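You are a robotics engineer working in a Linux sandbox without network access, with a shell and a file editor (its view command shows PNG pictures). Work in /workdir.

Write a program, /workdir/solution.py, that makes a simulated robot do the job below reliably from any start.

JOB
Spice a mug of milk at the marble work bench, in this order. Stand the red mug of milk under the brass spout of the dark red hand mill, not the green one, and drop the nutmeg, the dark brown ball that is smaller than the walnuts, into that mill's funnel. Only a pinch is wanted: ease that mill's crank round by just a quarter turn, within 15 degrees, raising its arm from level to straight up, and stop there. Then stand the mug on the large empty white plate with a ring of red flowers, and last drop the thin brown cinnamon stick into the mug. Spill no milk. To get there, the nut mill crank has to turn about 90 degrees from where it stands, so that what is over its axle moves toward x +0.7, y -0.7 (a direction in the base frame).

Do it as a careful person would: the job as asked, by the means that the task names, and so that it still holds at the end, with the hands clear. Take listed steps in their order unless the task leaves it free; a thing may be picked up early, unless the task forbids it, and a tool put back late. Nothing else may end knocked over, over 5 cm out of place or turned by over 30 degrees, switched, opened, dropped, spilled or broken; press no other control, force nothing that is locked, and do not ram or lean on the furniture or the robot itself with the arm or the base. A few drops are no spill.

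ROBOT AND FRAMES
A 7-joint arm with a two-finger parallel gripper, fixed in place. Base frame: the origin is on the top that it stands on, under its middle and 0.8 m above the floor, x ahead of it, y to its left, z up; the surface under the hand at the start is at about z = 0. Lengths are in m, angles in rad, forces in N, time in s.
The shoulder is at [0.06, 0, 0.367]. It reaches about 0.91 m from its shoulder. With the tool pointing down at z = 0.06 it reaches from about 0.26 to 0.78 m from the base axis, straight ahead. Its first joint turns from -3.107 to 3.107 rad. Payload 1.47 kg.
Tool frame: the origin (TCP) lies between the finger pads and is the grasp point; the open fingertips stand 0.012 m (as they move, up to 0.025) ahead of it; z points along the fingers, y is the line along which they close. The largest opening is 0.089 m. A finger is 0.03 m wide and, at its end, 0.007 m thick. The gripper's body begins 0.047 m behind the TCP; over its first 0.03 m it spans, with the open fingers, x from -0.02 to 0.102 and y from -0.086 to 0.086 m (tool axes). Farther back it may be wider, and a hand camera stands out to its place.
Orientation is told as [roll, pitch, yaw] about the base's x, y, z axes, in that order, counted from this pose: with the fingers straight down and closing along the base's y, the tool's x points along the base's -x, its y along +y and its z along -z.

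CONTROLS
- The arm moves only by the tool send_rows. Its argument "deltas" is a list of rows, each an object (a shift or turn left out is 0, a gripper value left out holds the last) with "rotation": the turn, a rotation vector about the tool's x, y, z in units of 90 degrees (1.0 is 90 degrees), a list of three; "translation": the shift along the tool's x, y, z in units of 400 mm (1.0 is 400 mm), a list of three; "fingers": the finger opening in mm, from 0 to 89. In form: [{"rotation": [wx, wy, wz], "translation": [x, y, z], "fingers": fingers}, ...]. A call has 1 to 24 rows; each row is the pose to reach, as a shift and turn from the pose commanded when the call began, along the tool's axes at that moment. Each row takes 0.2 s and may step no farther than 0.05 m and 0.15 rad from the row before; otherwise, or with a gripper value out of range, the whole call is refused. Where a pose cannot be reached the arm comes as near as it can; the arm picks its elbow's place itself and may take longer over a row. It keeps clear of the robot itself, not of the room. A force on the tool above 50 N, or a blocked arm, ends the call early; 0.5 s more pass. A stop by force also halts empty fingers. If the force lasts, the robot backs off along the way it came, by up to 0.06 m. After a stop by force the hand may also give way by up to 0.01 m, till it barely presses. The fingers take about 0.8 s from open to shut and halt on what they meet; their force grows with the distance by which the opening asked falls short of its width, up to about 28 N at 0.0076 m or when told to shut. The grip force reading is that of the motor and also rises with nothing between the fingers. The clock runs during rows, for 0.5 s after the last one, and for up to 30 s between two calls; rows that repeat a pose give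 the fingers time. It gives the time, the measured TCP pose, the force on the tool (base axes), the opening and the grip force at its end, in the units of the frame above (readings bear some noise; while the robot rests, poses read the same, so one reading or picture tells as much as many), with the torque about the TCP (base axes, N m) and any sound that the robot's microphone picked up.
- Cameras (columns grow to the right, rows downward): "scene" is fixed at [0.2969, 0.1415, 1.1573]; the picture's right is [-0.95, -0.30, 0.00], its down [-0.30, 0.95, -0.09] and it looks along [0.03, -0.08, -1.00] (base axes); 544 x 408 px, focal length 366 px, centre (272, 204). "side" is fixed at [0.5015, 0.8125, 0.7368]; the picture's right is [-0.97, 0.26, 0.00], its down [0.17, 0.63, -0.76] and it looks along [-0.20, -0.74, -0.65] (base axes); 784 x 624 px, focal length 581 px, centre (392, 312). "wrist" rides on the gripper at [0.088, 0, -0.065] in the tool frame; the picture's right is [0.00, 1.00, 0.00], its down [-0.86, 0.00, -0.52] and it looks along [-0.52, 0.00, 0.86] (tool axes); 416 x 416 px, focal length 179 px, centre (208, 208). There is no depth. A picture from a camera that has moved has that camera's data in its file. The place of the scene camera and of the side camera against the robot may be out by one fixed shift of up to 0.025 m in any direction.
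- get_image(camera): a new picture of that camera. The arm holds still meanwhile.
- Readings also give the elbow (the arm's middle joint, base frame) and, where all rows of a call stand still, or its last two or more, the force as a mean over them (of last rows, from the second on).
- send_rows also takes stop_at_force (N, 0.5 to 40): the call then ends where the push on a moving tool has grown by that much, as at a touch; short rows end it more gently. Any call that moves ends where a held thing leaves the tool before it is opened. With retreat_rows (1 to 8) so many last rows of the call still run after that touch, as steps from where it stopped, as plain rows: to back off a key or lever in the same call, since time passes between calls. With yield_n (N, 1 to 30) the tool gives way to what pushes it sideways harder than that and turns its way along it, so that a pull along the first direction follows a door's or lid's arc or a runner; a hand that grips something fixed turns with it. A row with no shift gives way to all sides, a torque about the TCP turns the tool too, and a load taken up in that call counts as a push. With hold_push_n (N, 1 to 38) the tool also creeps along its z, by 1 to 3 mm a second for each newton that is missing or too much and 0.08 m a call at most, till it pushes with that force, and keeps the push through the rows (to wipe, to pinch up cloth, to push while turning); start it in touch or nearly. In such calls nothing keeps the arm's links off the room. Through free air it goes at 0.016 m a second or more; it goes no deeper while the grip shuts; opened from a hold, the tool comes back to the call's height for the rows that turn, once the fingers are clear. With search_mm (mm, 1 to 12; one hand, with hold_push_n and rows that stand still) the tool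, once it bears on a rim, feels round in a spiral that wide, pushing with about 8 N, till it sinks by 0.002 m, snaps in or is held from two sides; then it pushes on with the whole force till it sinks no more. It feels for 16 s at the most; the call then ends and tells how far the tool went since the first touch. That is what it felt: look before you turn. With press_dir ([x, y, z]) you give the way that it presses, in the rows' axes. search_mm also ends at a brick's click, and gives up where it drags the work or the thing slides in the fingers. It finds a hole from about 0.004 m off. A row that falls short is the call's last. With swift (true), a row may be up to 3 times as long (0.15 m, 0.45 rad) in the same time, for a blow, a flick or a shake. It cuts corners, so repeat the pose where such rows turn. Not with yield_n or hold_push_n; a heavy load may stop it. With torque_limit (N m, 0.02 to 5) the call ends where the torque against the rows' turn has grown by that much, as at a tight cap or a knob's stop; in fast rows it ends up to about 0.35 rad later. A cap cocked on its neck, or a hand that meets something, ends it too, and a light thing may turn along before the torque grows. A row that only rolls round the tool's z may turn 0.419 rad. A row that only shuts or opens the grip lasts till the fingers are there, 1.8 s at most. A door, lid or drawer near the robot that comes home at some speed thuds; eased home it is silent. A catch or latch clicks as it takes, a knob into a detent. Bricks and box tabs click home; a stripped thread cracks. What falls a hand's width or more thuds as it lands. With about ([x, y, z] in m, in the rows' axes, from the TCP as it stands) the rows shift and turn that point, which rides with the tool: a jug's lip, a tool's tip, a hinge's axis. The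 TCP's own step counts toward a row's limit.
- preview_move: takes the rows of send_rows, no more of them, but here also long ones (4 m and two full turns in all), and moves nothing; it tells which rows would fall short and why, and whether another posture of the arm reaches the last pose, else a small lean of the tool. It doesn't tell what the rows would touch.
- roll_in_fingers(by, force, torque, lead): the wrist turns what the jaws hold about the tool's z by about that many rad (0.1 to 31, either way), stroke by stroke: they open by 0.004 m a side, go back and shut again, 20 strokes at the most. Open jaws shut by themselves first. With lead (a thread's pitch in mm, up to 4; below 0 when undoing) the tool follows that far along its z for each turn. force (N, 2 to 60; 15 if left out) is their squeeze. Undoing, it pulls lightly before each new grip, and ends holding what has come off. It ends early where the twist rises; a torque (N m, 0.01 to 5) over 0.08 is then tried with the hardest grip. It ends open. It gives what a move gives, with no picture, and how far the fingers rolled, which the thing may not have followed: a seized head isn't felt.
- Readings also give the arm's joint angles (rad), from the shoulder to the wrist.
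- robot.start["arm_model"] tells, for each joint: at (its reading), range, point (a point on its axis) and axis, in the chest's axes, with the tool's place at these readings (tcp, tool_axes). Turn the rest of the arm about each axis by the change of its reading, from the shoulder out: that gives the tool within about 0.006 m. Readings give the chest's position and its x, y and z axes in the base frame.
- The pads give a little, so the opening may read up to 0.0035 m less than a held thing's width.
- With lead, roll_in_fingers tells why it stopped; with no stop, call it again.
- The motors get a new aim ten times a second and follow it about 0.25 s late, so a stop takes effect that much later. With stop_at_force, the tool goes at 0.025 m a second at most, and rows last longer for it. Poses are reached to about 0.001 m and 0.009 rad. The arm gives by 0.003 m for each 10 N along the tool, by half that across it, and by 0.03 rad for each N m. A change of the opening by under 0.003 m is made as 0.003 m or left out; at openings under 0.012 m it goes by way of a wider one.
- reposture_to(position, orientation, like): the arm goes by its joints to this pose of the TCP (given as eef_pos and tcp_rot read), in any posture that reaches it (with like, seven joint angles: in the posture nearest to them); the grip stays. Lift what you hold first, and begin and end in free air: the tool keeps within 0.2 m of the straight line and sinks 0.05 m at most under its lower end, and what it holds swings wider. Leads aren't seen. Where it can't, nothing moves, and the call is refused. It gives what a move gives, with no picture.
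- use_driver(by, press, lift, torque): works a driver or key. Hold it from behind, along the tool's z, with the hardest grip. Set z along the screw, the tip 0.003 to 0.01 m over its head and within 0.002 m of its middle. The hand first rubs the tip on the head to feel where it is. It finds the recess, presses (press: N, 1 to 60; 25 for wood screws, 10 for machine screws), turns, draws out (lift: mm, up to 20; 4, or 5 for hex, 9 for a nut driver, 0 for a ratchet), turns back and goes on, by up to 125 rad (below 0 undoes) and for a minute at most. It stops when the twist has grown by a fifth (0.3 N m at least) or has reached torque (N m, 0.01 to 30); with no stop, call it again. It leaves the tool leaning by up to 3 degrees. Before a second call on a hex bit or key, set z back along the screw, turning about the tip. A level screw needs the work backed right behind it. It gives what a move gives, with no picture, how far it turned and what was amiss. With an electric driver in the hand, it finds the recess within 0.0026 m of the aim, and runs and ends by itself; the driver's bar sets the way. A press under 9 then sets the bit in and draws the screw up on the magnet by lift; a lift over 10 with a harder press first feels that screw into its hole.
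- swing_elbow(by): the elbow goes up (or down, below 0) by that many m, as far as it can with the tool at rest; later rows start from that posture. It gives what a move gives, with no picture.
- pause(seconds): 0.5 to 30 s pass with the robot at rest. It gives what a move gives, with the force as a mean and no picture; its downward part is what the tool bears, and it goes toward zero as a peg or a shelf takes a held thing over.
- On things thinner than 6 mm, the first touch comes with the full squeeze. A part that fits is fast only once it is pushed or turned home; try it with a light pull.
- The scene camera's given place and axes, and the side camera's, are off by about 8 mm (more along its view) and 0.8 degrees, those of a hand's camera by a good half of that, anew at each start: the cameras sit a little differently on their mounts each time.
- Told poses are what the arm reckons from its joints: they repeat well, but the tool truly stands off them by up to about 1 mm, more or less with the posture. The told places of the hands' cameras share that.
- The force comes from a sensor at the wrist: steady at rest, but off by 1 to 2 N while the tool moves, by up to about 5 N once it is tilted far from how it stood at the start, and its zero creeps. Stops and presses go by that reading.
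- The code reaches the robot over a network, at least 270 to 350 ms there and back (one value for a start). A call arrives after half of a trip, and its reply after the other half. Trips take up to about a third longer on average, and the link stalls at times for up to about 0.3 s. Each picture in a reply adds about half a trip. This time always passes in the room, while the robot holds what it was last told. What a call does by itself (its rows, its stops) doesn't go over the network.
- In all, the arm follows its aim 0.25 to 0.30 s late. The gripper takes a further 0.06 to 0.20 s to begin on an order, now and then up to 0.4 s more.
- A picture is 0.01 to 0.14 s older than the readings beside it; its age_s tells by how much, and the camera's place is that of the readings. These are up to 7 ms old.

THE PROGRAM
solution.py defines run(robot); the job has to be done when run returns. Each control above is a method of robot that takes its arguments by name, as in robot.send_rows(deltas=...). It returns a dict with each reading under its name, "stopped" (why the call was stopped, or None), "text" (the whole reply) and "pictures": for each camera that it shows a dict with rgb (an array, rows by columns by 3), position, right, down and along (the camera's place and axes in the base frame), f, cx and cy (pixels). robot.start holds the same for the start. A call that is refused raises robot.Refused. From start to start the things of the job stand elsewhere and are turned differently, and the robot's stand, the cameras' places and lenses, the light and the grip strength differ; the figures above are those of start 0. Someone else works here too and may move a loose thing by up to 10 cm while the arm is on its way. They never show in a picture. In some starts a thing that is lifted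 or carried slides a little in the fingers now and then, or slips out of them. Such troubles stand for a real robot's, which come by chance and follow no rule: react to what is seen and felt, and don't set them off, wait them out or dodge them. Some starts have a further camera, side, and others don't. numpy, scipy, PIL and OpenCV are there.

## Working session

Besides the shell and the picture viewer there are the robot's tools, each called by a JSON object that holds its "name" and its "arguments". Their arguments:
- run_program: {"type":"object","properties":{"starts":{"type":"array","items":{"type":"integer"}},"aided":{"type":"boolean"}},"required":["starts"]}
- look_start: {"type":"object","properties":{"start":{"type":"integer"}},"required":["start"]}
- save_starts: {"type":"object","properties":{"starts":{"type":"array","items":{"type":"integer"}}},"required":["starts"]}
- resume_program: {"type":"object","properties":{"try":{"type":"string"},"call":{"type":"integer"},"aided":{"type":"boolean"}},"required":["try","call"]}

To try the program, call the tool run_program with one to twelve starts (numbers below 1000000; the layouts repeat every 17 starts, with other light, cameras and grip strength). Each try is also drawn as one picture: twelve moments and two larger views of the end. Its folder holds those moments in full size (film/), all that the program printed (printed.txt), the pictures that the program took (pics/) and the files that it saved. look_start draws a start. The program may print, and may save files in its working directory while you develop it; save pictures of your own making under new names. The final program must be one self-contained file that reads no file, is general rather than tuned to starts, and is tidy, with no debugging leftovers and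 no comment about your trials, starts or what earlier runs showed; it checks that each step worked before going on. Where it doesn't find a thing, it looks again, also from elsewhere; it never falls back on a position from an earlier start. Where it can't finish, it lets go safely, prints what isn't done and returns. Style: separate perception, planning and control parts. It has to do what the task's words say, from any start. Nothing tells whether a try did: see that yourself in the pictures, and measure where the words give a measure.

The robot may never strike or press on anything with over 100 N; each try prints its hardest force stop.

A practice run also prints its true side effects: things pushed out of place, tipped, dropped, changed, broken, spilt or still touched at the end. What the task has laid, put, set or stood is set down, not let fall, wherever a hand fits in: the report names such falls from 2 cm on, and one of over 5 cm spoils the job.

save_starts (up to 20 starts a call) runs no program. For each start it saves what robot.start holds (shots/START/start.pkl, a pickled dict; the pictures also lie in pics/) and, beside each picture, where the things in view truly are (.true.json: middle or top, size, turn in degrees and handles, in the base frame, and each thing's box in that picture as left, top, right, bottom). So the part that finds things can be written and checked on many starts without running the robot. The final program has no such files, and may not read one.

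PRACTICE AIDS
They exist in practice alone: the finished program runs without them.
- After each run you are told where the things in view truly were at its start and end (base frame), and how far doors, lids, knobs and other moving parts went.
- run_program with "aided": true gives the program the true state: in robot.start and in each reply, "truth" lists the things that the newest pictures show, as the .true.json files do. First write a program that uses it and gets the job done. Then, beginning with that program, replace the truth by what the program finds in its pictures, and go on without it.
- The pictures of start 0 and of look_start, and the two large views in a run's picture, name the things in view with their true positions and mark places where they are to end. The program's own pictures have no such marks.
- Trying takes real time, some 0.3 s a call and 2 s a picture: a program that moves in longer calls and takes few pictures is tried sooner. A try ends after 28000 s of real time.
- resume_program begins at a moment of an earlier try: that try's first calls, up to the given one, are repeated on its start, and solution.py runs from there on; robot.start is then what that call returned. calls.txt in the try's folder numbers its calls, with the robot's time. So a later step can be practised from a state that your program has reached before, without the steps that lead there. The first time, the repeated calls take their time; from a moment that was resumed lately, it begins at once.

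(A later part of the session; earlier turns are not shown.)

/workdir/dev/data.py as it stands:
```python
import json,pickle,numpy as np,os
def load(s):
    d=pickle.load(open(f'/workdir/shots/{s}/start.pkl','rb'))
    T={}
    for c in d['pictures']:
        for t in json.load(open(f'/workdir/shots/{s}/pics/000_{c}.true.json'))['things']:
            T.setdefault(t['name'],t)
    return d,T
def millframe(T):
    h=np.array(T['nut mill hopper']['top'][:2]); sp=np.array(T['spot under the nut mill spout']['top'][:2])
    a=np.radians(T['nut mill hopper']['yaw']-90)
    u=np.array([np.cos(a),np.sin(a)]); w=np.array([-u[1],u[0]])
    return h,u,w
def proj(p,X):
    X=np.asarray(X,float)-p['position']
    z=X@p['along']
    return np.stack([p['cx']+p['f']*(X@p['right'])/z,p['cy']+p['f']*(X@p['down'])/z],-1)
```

```bash
cd /workdir && ls -la . src dev && wc -l src/* && cat dev/build.py dev/log.py
```

```text
.:
total 124
drwxr-xr-x  9 agent agent  4096 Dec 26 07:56 .
drwxr-xr-x 22 root  root   4096 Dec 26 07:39 ..
drwxr-xr-x  3 agent agent  4096 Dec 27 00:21 dev
drwxr-xr-x  2 agent agent  4096 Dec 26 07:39 pics
drwxr-xr-x 16 agent agent  4096 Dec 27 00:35 runs
drwxr-xr-x 19 agent agent  4096 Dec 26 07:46 shots
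-rw-r--r--  1 agent agent 86497 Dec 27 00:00 solution.py
drwxr-xr-x  2 agent agent  4096 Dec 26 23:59 src
drwxr-xr-x  3 agent agent  4096 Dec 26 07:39 start0
drwxr-xr-x  2 agent agent  4096 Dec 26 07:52 v

dev:
total 1976
drwxr-xr-x 3 agent agent   4096 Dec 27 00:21 .
drwxr-xr-x 9 agent agent   4096 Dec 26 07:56 ..
-rw-r--r-- 1 agent agent  95272 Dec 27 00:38 S.py
drwxr-xr-x 2 agent agent   4096 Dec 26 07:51 __pycache__
-rw-r--r-- 1 agent agent    846 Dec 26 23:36 build.py
-rw-r--r-- 1 agent agent    708 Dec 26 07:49 data.py
-rw-r--r-- 1 agent agent   5278 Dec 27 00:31 dry.py
-rw-r--r-- 1 agent agent   4470 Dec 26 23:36 exp2.py
-rw-r--r-- 1 agent agent   1677 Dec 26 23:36 fake.py
-rw-r--r-- 1 agent agent    727 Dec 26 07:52 kin.py
-rw-r--r-- 1 agent agent   2033 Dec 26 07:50 lib.py
-rw-r--r-- 1 agent agent   1493 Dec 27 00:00 log.py
-rw-r--r-- 1 agent agent   2327 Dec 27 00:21 lv.py
-rw-r--r-- 1 agent agent    662 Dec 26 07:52 mont.py
-rw-r--r-- 1 agent agent   1179 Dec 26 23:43 pv.py
-rw-r--r-- 1 agent agent 927488 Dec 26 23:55 relief0.npy
-rw-r--r-- 1 agent agent 927488 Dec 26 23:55 relief15.npy

src:
total 124
drwxr-xr-x 2 agent agent  4096 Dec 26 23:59 .
drwxr-xr-x 9 agent agent  4096 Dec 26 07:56 ..
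-rw-r--r-- 1 agent agent   532 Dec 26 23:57 00_head.py
-rw-r--r-- 1 agent agent  6943 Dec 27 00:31 10_arm.py
-rw-r--r-- 1 agent agent  7525 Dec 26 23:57 20_view.py
-rw-r--r-- 1 agent agent  4381 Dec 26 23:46 22_relief.py
-rw-r--r-- 1 agent agent 17021 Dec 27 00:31 24_find.py
-rw-r--r-- 1 agent agent  1822 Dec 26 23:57 26_eyes.py
-rw-r--r-- 1 agent agent  6727 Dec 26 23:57 30_world.py
-rw-r--r-- 1 agent agent 10174 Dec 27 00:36 32_planner.py
-rw-r--r-- 1 agent agent 15654 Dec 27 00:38 34_moves.py
-rw-r--r-- 1 agent agent  4471 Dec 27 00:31 40_control.py
-rw-r--r-- 1 agent agent 20002 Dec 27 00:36 50_job.py
   15 src/00_head.py
  151 src/10_arm.py
  142 src/20_view.py
   99 src/22_relief.py
  309 src/24_find.py
   38 src/26_eyes.py
  116 src/30_world.py
  191 src/32_planner.py
  266 src/34_moves.py
   87 src/40_control.py
  423 src/50_job.py
 1837 total
import glob,sys
HEAD='''import numpy as np
import cv2
from scipy import ndimage, optimize
from scipy.spatial.transform import Rotation
'''
DOG='''

_run=run
def run(robot):
    import threading,os,sys
    def bark():
        print('WATCHDOG'); sys.stdout.flush(); os._exit(3)
    dog=threading.Timer(LIMIT,bark); dog.daemon=True; dog.start()
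    try: _run(robot)
    finally: dog.cancel()
'''
def source(skip=()):
    fs=[f for f in sorted(glob.glob('/workdir/src/[0-9]*.py')) if not any(s in f for s in skip)]
    s='\n\n'.join(open(f).read() for f in fs)
    return s if any('00_' in f for f in fs) else HEAD+'\n\n'+s
if __name__=='__main__':
    open('/workdir/dev/S.py','w').write(source())
    if len(sys.argv)>1:
        open('/workdir/solution.py','w').write(source()+('' if sys.argv[1]=='final' else '\n\n'+open(sys.argv[1]).read()+DOG))
import pickle,time,sys
LIMIT=2400
_job_run=run
def run(robot):
    L={'pics':[],'calls':[],'plans':[]}; t0=time.time()
    class Spy:
        start=robot.start; Refused=robot.Refused
        def __getattr__(s,name):
            def f(**k):
                where=[fr.f_code.co_name for fr,_ in __import__('traceback').walk_stack(None)][:9]
                try: r=getattr(robot,name)(**k)
                except robot.Refused as e:
                    L['calls'].append(dict(name=name,args=k,refused=str(e),where=where)); raise
                L['calls'].append(dict(name=name,args=k,where=where,wall=time.time()-t0,reply={a:b for a,b in r.items() if a!='pictures'}))
                return r
            return f
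    view=Eyes.view; init=Job.__init__
    def spy_view(s,picture,q,opening,load):
        L['pics'].append(dict(picture=picture,q=q,width=opening,load=load,call=len(L['calls'])-1,things={called(k):tuple(v) for k,v in L['job'].world.things.items()})); return view(s,picture,q,opening,load)
    def spy_init(s,r): init(s,r); L['job']=s
    Eyes.view=spy_view; Job.__init__=spy_init
    try: _job_run(Spy())
    finally:
        job=L.pop('job'); L.update(start=dict(robot.start),error=job.eyes.error,mill=job.world.mill and (job.world.mill.origin,job.world.mill.yaw),relief=job.world.relief,things={called(k):tuple(v) for k,v in job.world.things.items()})
        pickle.dump(L,open('log.pkl','wb')); print('wall',round(time.time()-t0),'calls',len(L['calls']),'pics',len(L['pics']))
```

```bash
cd /workdir && cat src/50_job.py
```

```text
# ---------------------------------------------------------------- the job

QUARTER_TURN, CRANK_TOLERANCE = np.pi / 2, np.radians(7)
SPOUT_TOLERANCE, PLATE_TOLERANCE = 0.012, 0.026
MugHold = namedtuple("MugHold", "lean handle home unladen")


def called(name):
    return getattr(name, "name", name)


def apart(a, b):
    return np.linalg.norm((a - b)[:2])


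class Job:
    """The steps of the job. Each looks before it acts, checks its result, and can be begun again after trouble."""

    def __init__(self, robot):
        self.arm, self.world = Arm(robot), World()
        self.kinematics = Kinematics(robot.start)
        self.eyes, self.planner = Eyes(robot.start, self.kinematics), Planner(self.kinematics, self.world)
        self.held, self.mug = None, None
        self.sure = set()  # the things that have been seen since they were last handled or there was trouble

    # ---- getting about and looking

    def load(self):
        if self.mug:
            return mug_load(self.mug.lean, self.mug.handle)
        return small_load(self.held) if self.held else NO_LOAD

    def try_to_go(self, plans):
        """Bring the arm to the start of the first of the plans that it can get to, and return that plan."""
        for plan in plans[:5]:
            way = self.planner.route(self.arm.q, plan.postures[0], hand_shape(self.arm.width, self.load()))
            if way is None:
                continue
            try:
                for posture in way:
                    for q in self.planner.pieces(self.arm.q, posture):
                        if np.abs(q - self.arm.q).max() > 0.01:
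                            self.arm.reposture(q, *self.kinematics.pose(q))
            except Refusal:
                continue
            return plan
        return None

    def go(self, plans, what):
        plan = self.try_to_go(plans)
        if not plan:
            raise Trouble(f"no free way to {what}")
        return plan

    def see(self):
        return self.eyes.view(self.arm.picture("wrist"), self.arm.q, self.arm.width, self.load())

    def look_at(self, target, distance, **wishes):
        """A view of a target from a pose planned for it, or None if there is no such pose."""
        plans = plan_look(self.planner, self.arm.q, self.eyes.camera, target, distance, load=self.load(), **wishes)
        return self.see() if self.try_to_go(plans) else None

    def floor_at(self, position):
        plate = self.world.things.get("plate")
        return PLATE_FLOOR if plate and apart(plate.position, position) < 0.06 else 0.0

    def note(self, name, thing):
        last = self.world.things.get(name)
        if name == "mug" and last and last.yaw is not None and apart(last.position, thing.position) < 0.012:
            thing = thing._replace(yaw=last.yaw)
        self.world.place(name, thing)
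        self.sure.add(name)
        return thing

    def spot(self, name, view, near, reach):
        """Find a thing in a view, on the bench or on the plate, and note its place."""
        thing = view and self.eyes.find(name, [view], near, reach, self.floor_at(near))
        if thing and name != "plate" and self.floor_at(thing.position) != self.floor_at(near):
            thing = self.eyes.find(name, [view], thing.position, 0.03, self.floor_at(thing.position))
        return thing and self.note(name, thing)

    def locate(self, name):
        """Look for a thing from above: where it was last, from elsewhere, and then all over the bench."""
        last, aims = self.world.things.get(name), survey_aims(self.planner, self.world.mill, self.arm.q, (0.2, 0.42, 0.62))
        tries = [(aim, 0.36, 0.26, None) for aim in aims]
        if last:
            tries.sort(key=lambda t: apart(t[0], last.position))
            yaw = self.planner.bearing(last.position)
            tries[:0] = [(last.position, 0.27, 0.15, None), (last.position, 0.36, 0.26, yaw + 1.2), (last.position, 0.36, 0.26, yaw - 1.2)]
        for aim, distance, reach, yaw in tries:
            thing = self.spot(name, self.look_at(aim, distance, yaw=yaw, tilts=(0.15, 0.45, 0.7)), aim, reach)
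            if thing and (distance > 0.3 or apart(thing.position, aim) > 0.06):
                thing = self.spot(name, self.look_at(thing.position, 0.27), thing.position, 0.05) or thing
            if thing:
                return thing
        raise Trouble(f"the {called(name)} is nowhere to be seen")

    def known(self, name):
        return self.world.things[name] if name in self.sure else self.locate(name)

    def survey(self):
        """Find the mill, then look over the bench in front of it from all round."""
        views = list(self.eyes.first)
        mill = spot_mill(views)
        for angle in () if mill else np.linspace(-2.6, 2.6, 7):
            views += filter(None, [self.look_at(0.5 * heading(angle) + 0.15 * UP, 0.55, tilts=(0.45, 0.7), yaw=angle)])
        self.world.mill = mill = mill or spot_mill(views)
        if not mill:
            raise Trouble("the red mill is nowhere to be seen")
        views = []
        for i, aim in enumerate(survey_aims(self.planner, mill, self.arm.q)):
            yaw = self.planner.bearing(aim) + (-0.7, 0.0, 0.7, 0.0)[i % 4]
            views += filter(None, [self.look_at(aim, 0.47, tilts=(0.1, 0.3), yaw=yaw)])
        if not self.eyes.calibrate(views):
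            print("The hand camera could not be calibrated; its told place is used.")
        mill = fit_mill(views, mill)
        if not mill:
            self.world.mill, self.eyes.first = None, self.eyes.first[:1] + views[::2]
            raise Trouble("the red mill's outline does not fit the pictures")
        self.world.mill, grid = mill, bench_grid(mill, 0.003)
        self.world.set_relief(grid, measure_relief(views, grid))
        for name in LOOSE:
            thing = self.eyes.find(name, views, mill.to_base([0.45, -0.05, 0.0]), 0.45)
            if thing:
                self.note(name, thing)

    # ---- the mug

    def mug_with_handle(self):
        """The mug's place and the direction of its handle, which may take looks from several sides."""
        mug, views = self.known("mug"), []
        for yaw in self.planner.bearing(mug.position) + np.array([1.2, -1.2, 0.0, np.pi]):
            if mug.yaw is None:
                views += filter(None, [self.look_at(mug.position, 0.27, yaw=yaw, tilts=(0.15, 0.45, 0.7))])
                mug = mug._replace(yaw=mug_handle(views, mug.position))
        if mug.yaw is None:
            raise Trouble("the mug's handle is not to be seen")
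        return self.note("mug", mug)

    def take_mug(self, goal):
        for _ in range(4):
            mug = self.mug_with_handle()
            plan = self.go(plan_mug_grasp(self.planner, self.arm.q, mug, goal), "take the mug")
            seen = self.eyes.mug_shift(self.see(), mug.position)
            self.sure.discard("mug")
            if seen is not None:
                break
        else:
            raise Trouble("the mug is not where it was seen")
        leg = plan.legs[0]
        sideways = leg.axes[0][:, 1] * (seen @ leg.axes[0][:, 1])
        way = leg.positions + sideways + 0.3 * (seen - sideways)
        self.arm.follow(way[1:2], leg.axes[1:2], speed=0.1)
        touched, unladen = self.arm.feel(way[-1], 6, leg.axes[-1]), self.arm.upward_force
        if touched or not 0.066 < self.arm.grip(0) < 0.084:
            self.world.things["mug"] = mug._replace(yaw=None)
            raise Trouble("the fingers did not get round the mug")
        self.mug = MugHold(plan.choice[1], mug.yaw - plan.choice[0], mug.position, unladen)

    def carry_plan(self, goal):
        plans = plan_mug_carry(self.planner, self.arm.q[None], [0.0], self.mug.lean, [self.mug.handle], self.mug.home[2], goal)
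        if not plans:
            raise Trouble("no free way for the mug")
        return plans[0].legs

    def mug_hangs(self):
        """Whether the fingers are round the mug and bear its weight."""
        if self.arm.upward_force > self.mug.unladen - 1.0:
            self.arm.rest()
        return self.arm.width > 0.066 and self.arm.upward_force <= self.mug.unladen - 1.0

    def carry(self, positions, axes, speed):
        self.arm.follow(positions, axes, speed=speed, spin=0.5)
        if not self.mug_hangs():
            raise Trouble("the mug has slipped")

    def note_mug(self):
        """Put the world's mug at the place where the hand holds it."""
        yaw = tool_angles(self.arm.axes)[0]
        foot = (self.arm.position - mug_grip(np.zeros(3), yaw)) * [1, 1, 0]
        self.world.things["mug"] = Thing(foot + self.floor_at(foot) * UP, yaw + self.mug.handle)
        return self.world.things["mug"]

    def set_mug_down(self):
        """Lower the mug until it bears on what is under it, let go, and draw the hand back."""
        standing = self.note_mug().position[2] + MUG_GRIP_HEIGHT
        for _ in range(4):
            before = self.arm.position[2]
            touched = self.arm.feel(np.append(self.arm.position[:2], standing - 0.014), 3.5)
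            if not touched or self.arm.position[2] < standing + 0.003 or before - self.arm.position[2] < 0.0015:
                break
        self.release_mug()

    def release_mug(self):
        self.note_mug()
        self.arm.grip(OPEN)
        self.mug = None
        self.arm.follow([self.arm.position - 0.09 * self.arm.axes[:, 2] + 0.004 * UP], speed=0.1)

    def bring_mug(self, goal, check_goal=None):
        """Stand the held mug at a goal. `check_goal` is asked for the goal's latest place when the mug is over it."""
        for _ in range(3):
            leave, across, down, way_in, _ = self.carry_plan(goal)
            self.carry(leave.positions, leave.axes, 0.08)
            self.carry(across.positions, across.axes, 0.18)
            shift = (check_goal() if check_goal else goal) - goal
            if np.linalg.norm(shift) < 0.015:
                break
            goal = goal + shift
        else:
            raise Trouble("the mug's place keeps changing")
        if check_goal:
            self.carry(down.positions[:1] + shift, down.axes[:1], 0.05)
        if under_spout(self.world, goal):
            if self.arm.feel(down.positions[-1], 3.5):
                self.set_mug_down()
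                raise Trouble("the mug has slid down in the fingers")
            self.carry(way_in.positions, way_in.axes, 0.08)
        self.set_mug_down()

    def mug_to_mill(self):
        goal = self.world.mill.to_base(SPOUT + [0.002, 0, 0])
        if apart(self.known("mug").position, goal) > SPOUT_TOLERANCE:
            self.take_mug(goal)
            self.bring_mug(goal)
        if apart(self.known("mug").position, goal) > SPOUT_TOLERANCE:
            raise Trouble("the mug does not stand under the spout")

    def plate_under_mug(self):
        plate = self.spot("plate", self.see(), self.world.things["plate"].position, 0.13)
        if not plate:
            raise Trouble("the plate is not where it was seen")
        return mug_place_on(self.world, plate)

    def mug_to_plate(self):
        plate = self.known("plate")
        if apart(self.known("mug").position, plate.position) > PLATE_TOLERANCE:
            self.take_mug(mug_place_on(self.world, plate))
            self.bring_mug(mug_place_on(self.world, plate), self.plate_under_mug)
        mug = self.known("mug")
        plate = self.spot("plate", self.see(), mug.position, 0.13) or self.locate("plate")
        if apart(mug.position, plate.position) > PLATE_TOLERANCE:
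            raise Trouble("the mug does not stand in the middle of the plate")

    # ---- the small things

    def pick(self, kind, spot):
        """Take up a small thing that is to go to a spot."""
        for _ in range(4):
            planned = self.known(kind)
            plan = self.go(plan_pick(self.planner, self.arm.q, kind, planned, spot), f"take the {kind.name}")
            self.sure.discard(kind)
            thing = self.spot(kind, self.see(), planned.position, 0.13)
            turned = thing and slender(kind) and abs(np.sin(thing.yaw - planned.yaw)) > 0.2
            if thing and not turned and np.linalg.norm(thing.position - planned.position) < 0.008:
                break
        else:
            raise Trouble(f"the {kind.name} is not where it was seen")
        axes = plan.legs[1].axes[0]
        grip = pick_pose(kind, thing, axes)
        self.arm.follow([grip - 0.026 * axes[:, 2]], [axes], speed=0.1, opening=pick_opening(kind))
        self.arm.feel(grip + 0.007 * axes[:, 2], 3, axes)
        if self.arm.position[2] > grip[2] + 0.004:
            raise Trouble(f"the hand touched something on its way to the {kind.name}")
        if not self.arm.pinch(kind.width) or self.arm.width > min(kind.length, 1.4 * kind.width) + 0.004:
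            raise Trouble(f"the fingers did not close on the {kind.name}")
        self.held = hold_of(kind, thing, self.arm.position, self.arm.axes)
        self.sure.discard(kind)
        self.take_along([grip + 0.01 * UP, grip - 0.10 * axes[:, 2]], [axes, axes], 0.1)

    def take_along(self, positions, axes, speed):
        self.arm.follow(positions, axes, speed=speed)
        if self.arm.squeeze < 3:
            raise Trouble(f"the {self.held.kind.name} has slipped out")

    def bring_over(self, spot, what):
        """Carry the held thing to above a spot; returns the legs that lead down to it and back up."""
        plans = plan_delivery(self.planner, self.arm.q[None], [0.0], [self.held], spot)
        if not plans:
            return self.go(plan_drop(self.planner, self.arm.q, self.held, spot), what).legs
        across, down, up = plans[0].legs
        self.take_along(across.positions, across.axes, 0.2)
        return down, up

    def let_drop(self, down, up, shift=0.0):
        self.take_along(down.positions + shift, down.axes, 0.1)
        self.arm.grip(self.held.kind.width + 0.016)
        del self.world.things[self.held.kind]
        self.held = None
        self.arm.follow(up.positions + shift, up.axes, speed=0.12)
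        self.arm.grip(OPEN)

    def check_no_stray(self, kind, near):
        """Make sure that a thing that was dropped has not landed beside its vessel."""
        if self.spot(kind, self.look_at(near, 0.3), near, 0.16):
            raise Trouble(f"the {kind.name} has landed outside")

    def nutmeg_to_funnel(self):
        mill = self.world.mill
        mouth = mill.to_base([0, 0, FUNNEL_FLOOR + 0.028])
        if not self.held:
            self.pick(NUTMEG, mouth)
        legs = self.bring_over(mouth, "the funnel")
        empty = self.see()
        self.let_drop(*legs)
        if not funnel_filled(empty, self.see(), mill):
            print("The nutmeg does not show in the funnel; looking round the mill.")
            self.check_no_stray(NUTMEG, mill.to_base([0.2, 0, 0]))

    def cinnamon_to_mug(self):
        for _ in range(3):
            planned = self.known("mug")
            mouth = planned.position + (MUG_HEIGHT + 0.004) * UP
            if not self.held:
                self.pick(CINNAMON, mouth)
            legs = self.bring_over(mouth, "the mug's mouth")
            self.sure.discard("mug")
            mug = self.spot("mug", self.see(), planned.position, 0.02)
            if mug and apart(mug.position, planned.position) < 0.008:
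                break
        else:
            raise Trouble("the mug is not where it was seen")
        self.let_drop(*legs, 0.5 * (mug.position - planned.position))
        self.check_no_stray(CINNAMON, mug.position)

    # ---- the crank

    def read_crank(self):
        """Look at the crank and note its angle; if it can't be made out, look from elsewhere."""
        mill = self.world.mill
        for yaw in (None, mill.yaw + np.pi + 0.6, mill.yaw + np.pi - 0.4):
            view = self.see() if yaw is None else self.look_at(mill.to_base(knob_centre(np.array(0.8))), 0.27, tilts=(0.45, 0.7), yaw=yaw)
            angle = view and crank_angle([view], mill)
            if angle is not None:
                self.world.crank = angle
                return angle
        raise Trouble("the crank is not to be seen")

    def turn_crank(self):
        self.sure.discard("mug")
        self.mug_to_mill()
        for _ in range(3):
            start = self.world.crank
            plan = self.go(plan_crank(self.planner, self.arm.q, self.world.mill, start, QUARTER_TURN), "the crank")
            if abs(self.read_crank() - QUARTER_TURN) < CRANK_TOLERANCE:
                return
            if abs(self.world.crank - start) < 0.1 and np.abs(self.arm.q - plan.postures[0]).max() < 0.5:
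                break
        else:
            raise Trouble("the crank's arm is not where it was seen")
        way_in, arc, way_out = plan.legs
        self.arm.follow(way_in.positions[1:2], way_in.axes[1:2], speed=0.06, opening=CRANK_OPENING)
        if self.arm.feel(way_in.positions[-1], 6, way_in.axes[-1]) or not 0.015 < self.arm.grip(0) < 0.028:
            raise Trouble("the fingers did not close on the crank's knob")
        self.arm.follow(arc.positions, arc.axes, speed=0.045, spin=0.4)
        self.world.crank = QUARTER_TURN
        self.arm.grip(CRANK_OPENING)
        self.arm.follow(way_out.positions, way_out.axes, speed=0.1)
        self.arm.grip(OPEN)
        if abs(self.read_crank() - QUARTER_TURN) > CRANK_TOLERANCE:
            raise Trouble("the crank's arm is not upright")

    # ---- after trouble

    def recover(self):
        """Put the mug back or let go of it, keep a small thing that is still held, and draw the hand into free air."""
        self.sure.clear()
        if self.mug and self.mug_hangs():
            try:
                return self.bring_mug(self.mug.home)
            except Trouble:
                pass
        if self.mug and self.arm.width > 0.066:
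            return self.set_mug_down() if self.mug_hangs() else self.release_mug()
        if self.mug:
            self.note_mug()
            self.mug = None
        if self.held and self.arm.squeeze < 3:
            self.world.things[self.held.kind] = Thing(self.arm.position * [1, 1, 0], 0.0)
            self.held = None
        if not self.held and self.arm.squeeze > 3 and self.arm.width > 0.002:
            self.arm.grip(min(OPEN, self.arm.width + 0.025))
        if self.planner.room(self.arm.q, hand_shape(self.arm.width)) < 0.02:
            self.arm.follow([self.arm.position - 0.08 * self.arm.axes[:, 2]], speed=0.08)
        if not self.held:
            self.arm.grip(OPEN)

    def put_back(self):
        """Lay a small thing that is still in the hand down where it was found, or else straight below."""
        kind, home = self.held.kind, self.held.home
        self.try_to_go(plan_pick(self.planner, self.arm.q, kind, home, home.position))
        for _ in range(5):
            if self.arm.feel(self.arm.position - 0.1 * UP, 3):
                break
        self.arm.grip(pick_opening(kind))
        self.held = None
        self.arm.follow([self.arm.position + 0.1 * UP], speed=0.1)

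    def attempt(self, step):
        for _ in range(6):
            try:
                step()
                return True
            except Trouble as trouble:
                print(f"Trouble: {trouble}.")
            try:
                self.recover()
            except Trouble as trouble:
                print(f"Trouble in drawing back: {trouble}.")
        return False


def run(robot):
    job = Job(robot)
    steps = [("find the things", job.survey), ("stand the mug under the spout", job.mug_to_mill),
             ("drop the nutmeg into the funnel", job.nutmeg_to_funnel), ("turn the crank by a quarter turn", job.turn_crank),
             ("stand the mug on the plate", job.mug_to_plate), ("drop the cinnamon stick into the mug", job.cinnamon_to_mug)]
    for i, (_, step) in enumerate(steps):
        if not job.attempt(step):
            job.attempt(lambda: job.held and job.put_back())
            print("Not done: " + "; ".join(name for name, _ in steps[i:]) + ".")
            return
    print("The job is done.")
```

```bash
cd /workdir && cat src/40_control.py src/00_head.py
```

```text
# ---------------------------------------------------------------- control

class Trouble(Exception):
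    """A step did not go as planned; the job sorts itself out and tries it again."""


class Refusal(Trouble):
    """The robot would not make a move, and has not moved."""


class Arm:
    """Sends the movements to the robot and keeps its latest readings."""

    def __init__(self, robot):
        self.robot = robot
        self._note(robot.start)

    def _note(self, reply):
        self.q, self.position = np.array(reply["joint angles"]), np.array(reply["eef_pos"])
        self.axes = Rotation.from_euler("xyz", reply["tcp_rot"]).as_matrix() @ DOWN
        self.width, self.squeeze = reply["width"], reply["grasp_force"]
        self.upward_force = (reply.get("mean force") or reply["ft_force"])[2]
        return reply.get("stopped")

    def _call(self, control, **arguments):
        try:
            return self._note(getattr(self.robot, control)(**arguments))
        except self.robot.Refused as refusal:
            raise Refusal(f"the robot refused a move ({refusal})") from None

    def _rows(self, positions, axes, opening, **options):
        shifts = (positions - self.position) @ self.axes / 0.4
        turns = rotation_between(self.axes, axes) @ self.axes / (np.pi / 2)
        fingers = {} if opening is None else {"fingers": 1000 * opening}
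        return self._call("send_rows", deltas=[{"translation": s.tolist(), "rotation": t.tolist(), **fingers}
                                               for s, t in zip(shifts, turns)], **options)

    def reposture(self, q, position, axes):
        stopped = self._call("reposture_to", position=position.tolist(), like=q.tolist(),
                             orientation=Rotation.from_matrix(axes @ DOWN).as_euler("xyz").tolist())
        if stopped or np.linalg.norm(position - self.position) > 0.01:
            raise Trouble(f"the arm did not arrive ({stopped})")

    def follow(self, positions, axes=None, speed=0.2, spin=0.6, opening=None):
        """Go through poses (or places, without turning), easing in and out, at no more than the speeds given."""
        positions = np.vstack([self.position, positions])
        axes = np.broadcast_to(self.axes, (len(positions), 3, 3)) if axes is None else np.vstack([[self.axes], axes])
        seconds = np.maximum(np.linalg.norm(np.diff(positions, axis=0), axis=1) / speed,
                             np.linalg.norm(rotation_between(axes[:-1], axes[1:]), axis=1) / spin)
        clock = np.append(0, np.cumsum(seconds + 1e-4))
        turning = Slerp(clock, Rotation.from_matrix(axes))
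        stops = np.linspace(0, clock[-1], 2 + int(clock[-1] / 3.1))
        for begin, end in zip(stops, stops[1:]):
            share = np.linspace(0, 1, 2 + int(1.5 * (end - begin) / 0.2))[1:]
            times = np.minimum(begin + (end - begin) * share ** 2 * (3 - 2 * share), clock[-1])
            way = np.column_stack([np.interp(times, clock, p) for p in positions.T])
            stopped = self._rows(way, turning(times).as_matrix(), opening)
            if stopped or np.linalg.norm(way[-1] - self.position) > 0.008:
                raise Trouble(f"the arm did not get through ({stopped})")

    def feel(self, position, force, axes=None):
        """Creep straight to a place, ever more slowly; True if something was touched on the way."""
        share = np.linspace(0, 1, min(25, 4 + int(np.linalg.norm(position - self.position) / 0.004)))[1:, None]
        way = self.position + (position - self.position) * share * (1.8 - 0.8 * share)
        axes = np.broadcast_to(self.axes if axes is None else axes, (len(way), 3, 3))
        stopped = self._rows(way, axes, None, stop_at_force=force)
        if not stopped and np.linalg.norm(position - self.position) > 0.006:
            raise Trouble("the arm fell short")
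        return bool(stopped)

    def grip(self, opening):
        self._rows(self.position[None], self.axes[None], opening)
        return self.width

    def pinch(self, width):
        """Close on a brittle thing step by step, no further than it takes to hold it; True if it is held."""
        for opening in width + 0.002 - 0.0031 * np.arange(4):
            self.grip(opening)
            if self.squeeze > 8:
                return True
        return False

    def rest(self):
        self._call("pause", seconds=0.5)

    def picture(self, camera):
        return self.robot.get_image(camera=camera)["pictures"][camera]
"""Spice a mug of milk: mug under the red mill, nutmeg in, a quarter turn, mug onto the plate, cinnamon in.

The parts, in order: the arm's geometry, perception, planning, control, and the job's steps.
Lengths are in metres and angles in radians, in the robot's base frame.
"""

import itertools
from collections import namedtuple

import cv2
import numpy as np
from scipy import ndimage, optimize, sparse
from scipy.sparse import csgraph
from scipy.spatial.distance import cdist
from scipy.spatial.transform import Rotation, Slerp
```

```bash
cd /workdir && export OMP_NUM_THREADS=1 OPENBLAS_NUM_THREADS=1 && python3 dev/build.py dev/log.py && timeout 200 python3 dev/dry.py 0 1 3 2>&1 | tail -20; python3 -c "import ast;ast.parse(open('solution.py').read())"; ls runs
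```

```text
== 0 None The job is done.
   wall 9 sim 179 calls 143 ['mug tilt45u', 'nut tilt17t', 'cra tilt50u', 'mug tilt45u', 'cin tilt17t'] {'plan_look': 0.6, 'route': 0.2, 'plan_mug_carry': 4.4, 'plan_mug_grasp': 2.6, 'plan_delivery': 2.2, 'plan_pick': 1.5, 'plan_crank': 0.2}
== 1 None The job is done.
   wall 10 sim 187 calls 144 ['mug tilt45u', 'nut tilt9u', 'cra tilt50t', 'mug tilt45u', 'cin tilt9u'] {'plan_look': 0.5, 'route': 0.3, 'plan_mug_carry': 4.4, 'plan_mug_grasp': 2.4, 'plan_delivery': 3.9, 'plan_pick': 3.1, 'plan_crank': 0.3}
== 3 None The job is done.
   wall 9 sim 182 calls 143 ['mug tilt45u', 'nut tilt0u', 'cra tilt50u', 'mug tilt45u', 'cin tilt26t'] {'plan_look': 0.5, 'route': 0.2, 'plan_mug_carry': 4.5, 'plan_mug_grasp': 2.6, 'plan_delivery': 2.5, 'plan_pick': 1.7, 'plan_crank': 0.2}
002_start0
003_start4
004_start9
005_start0
005_start15
006_start1
006_start12
006_start16
006_start3
006_start5
006_start6
006_start7
006_start8
007_start2
```

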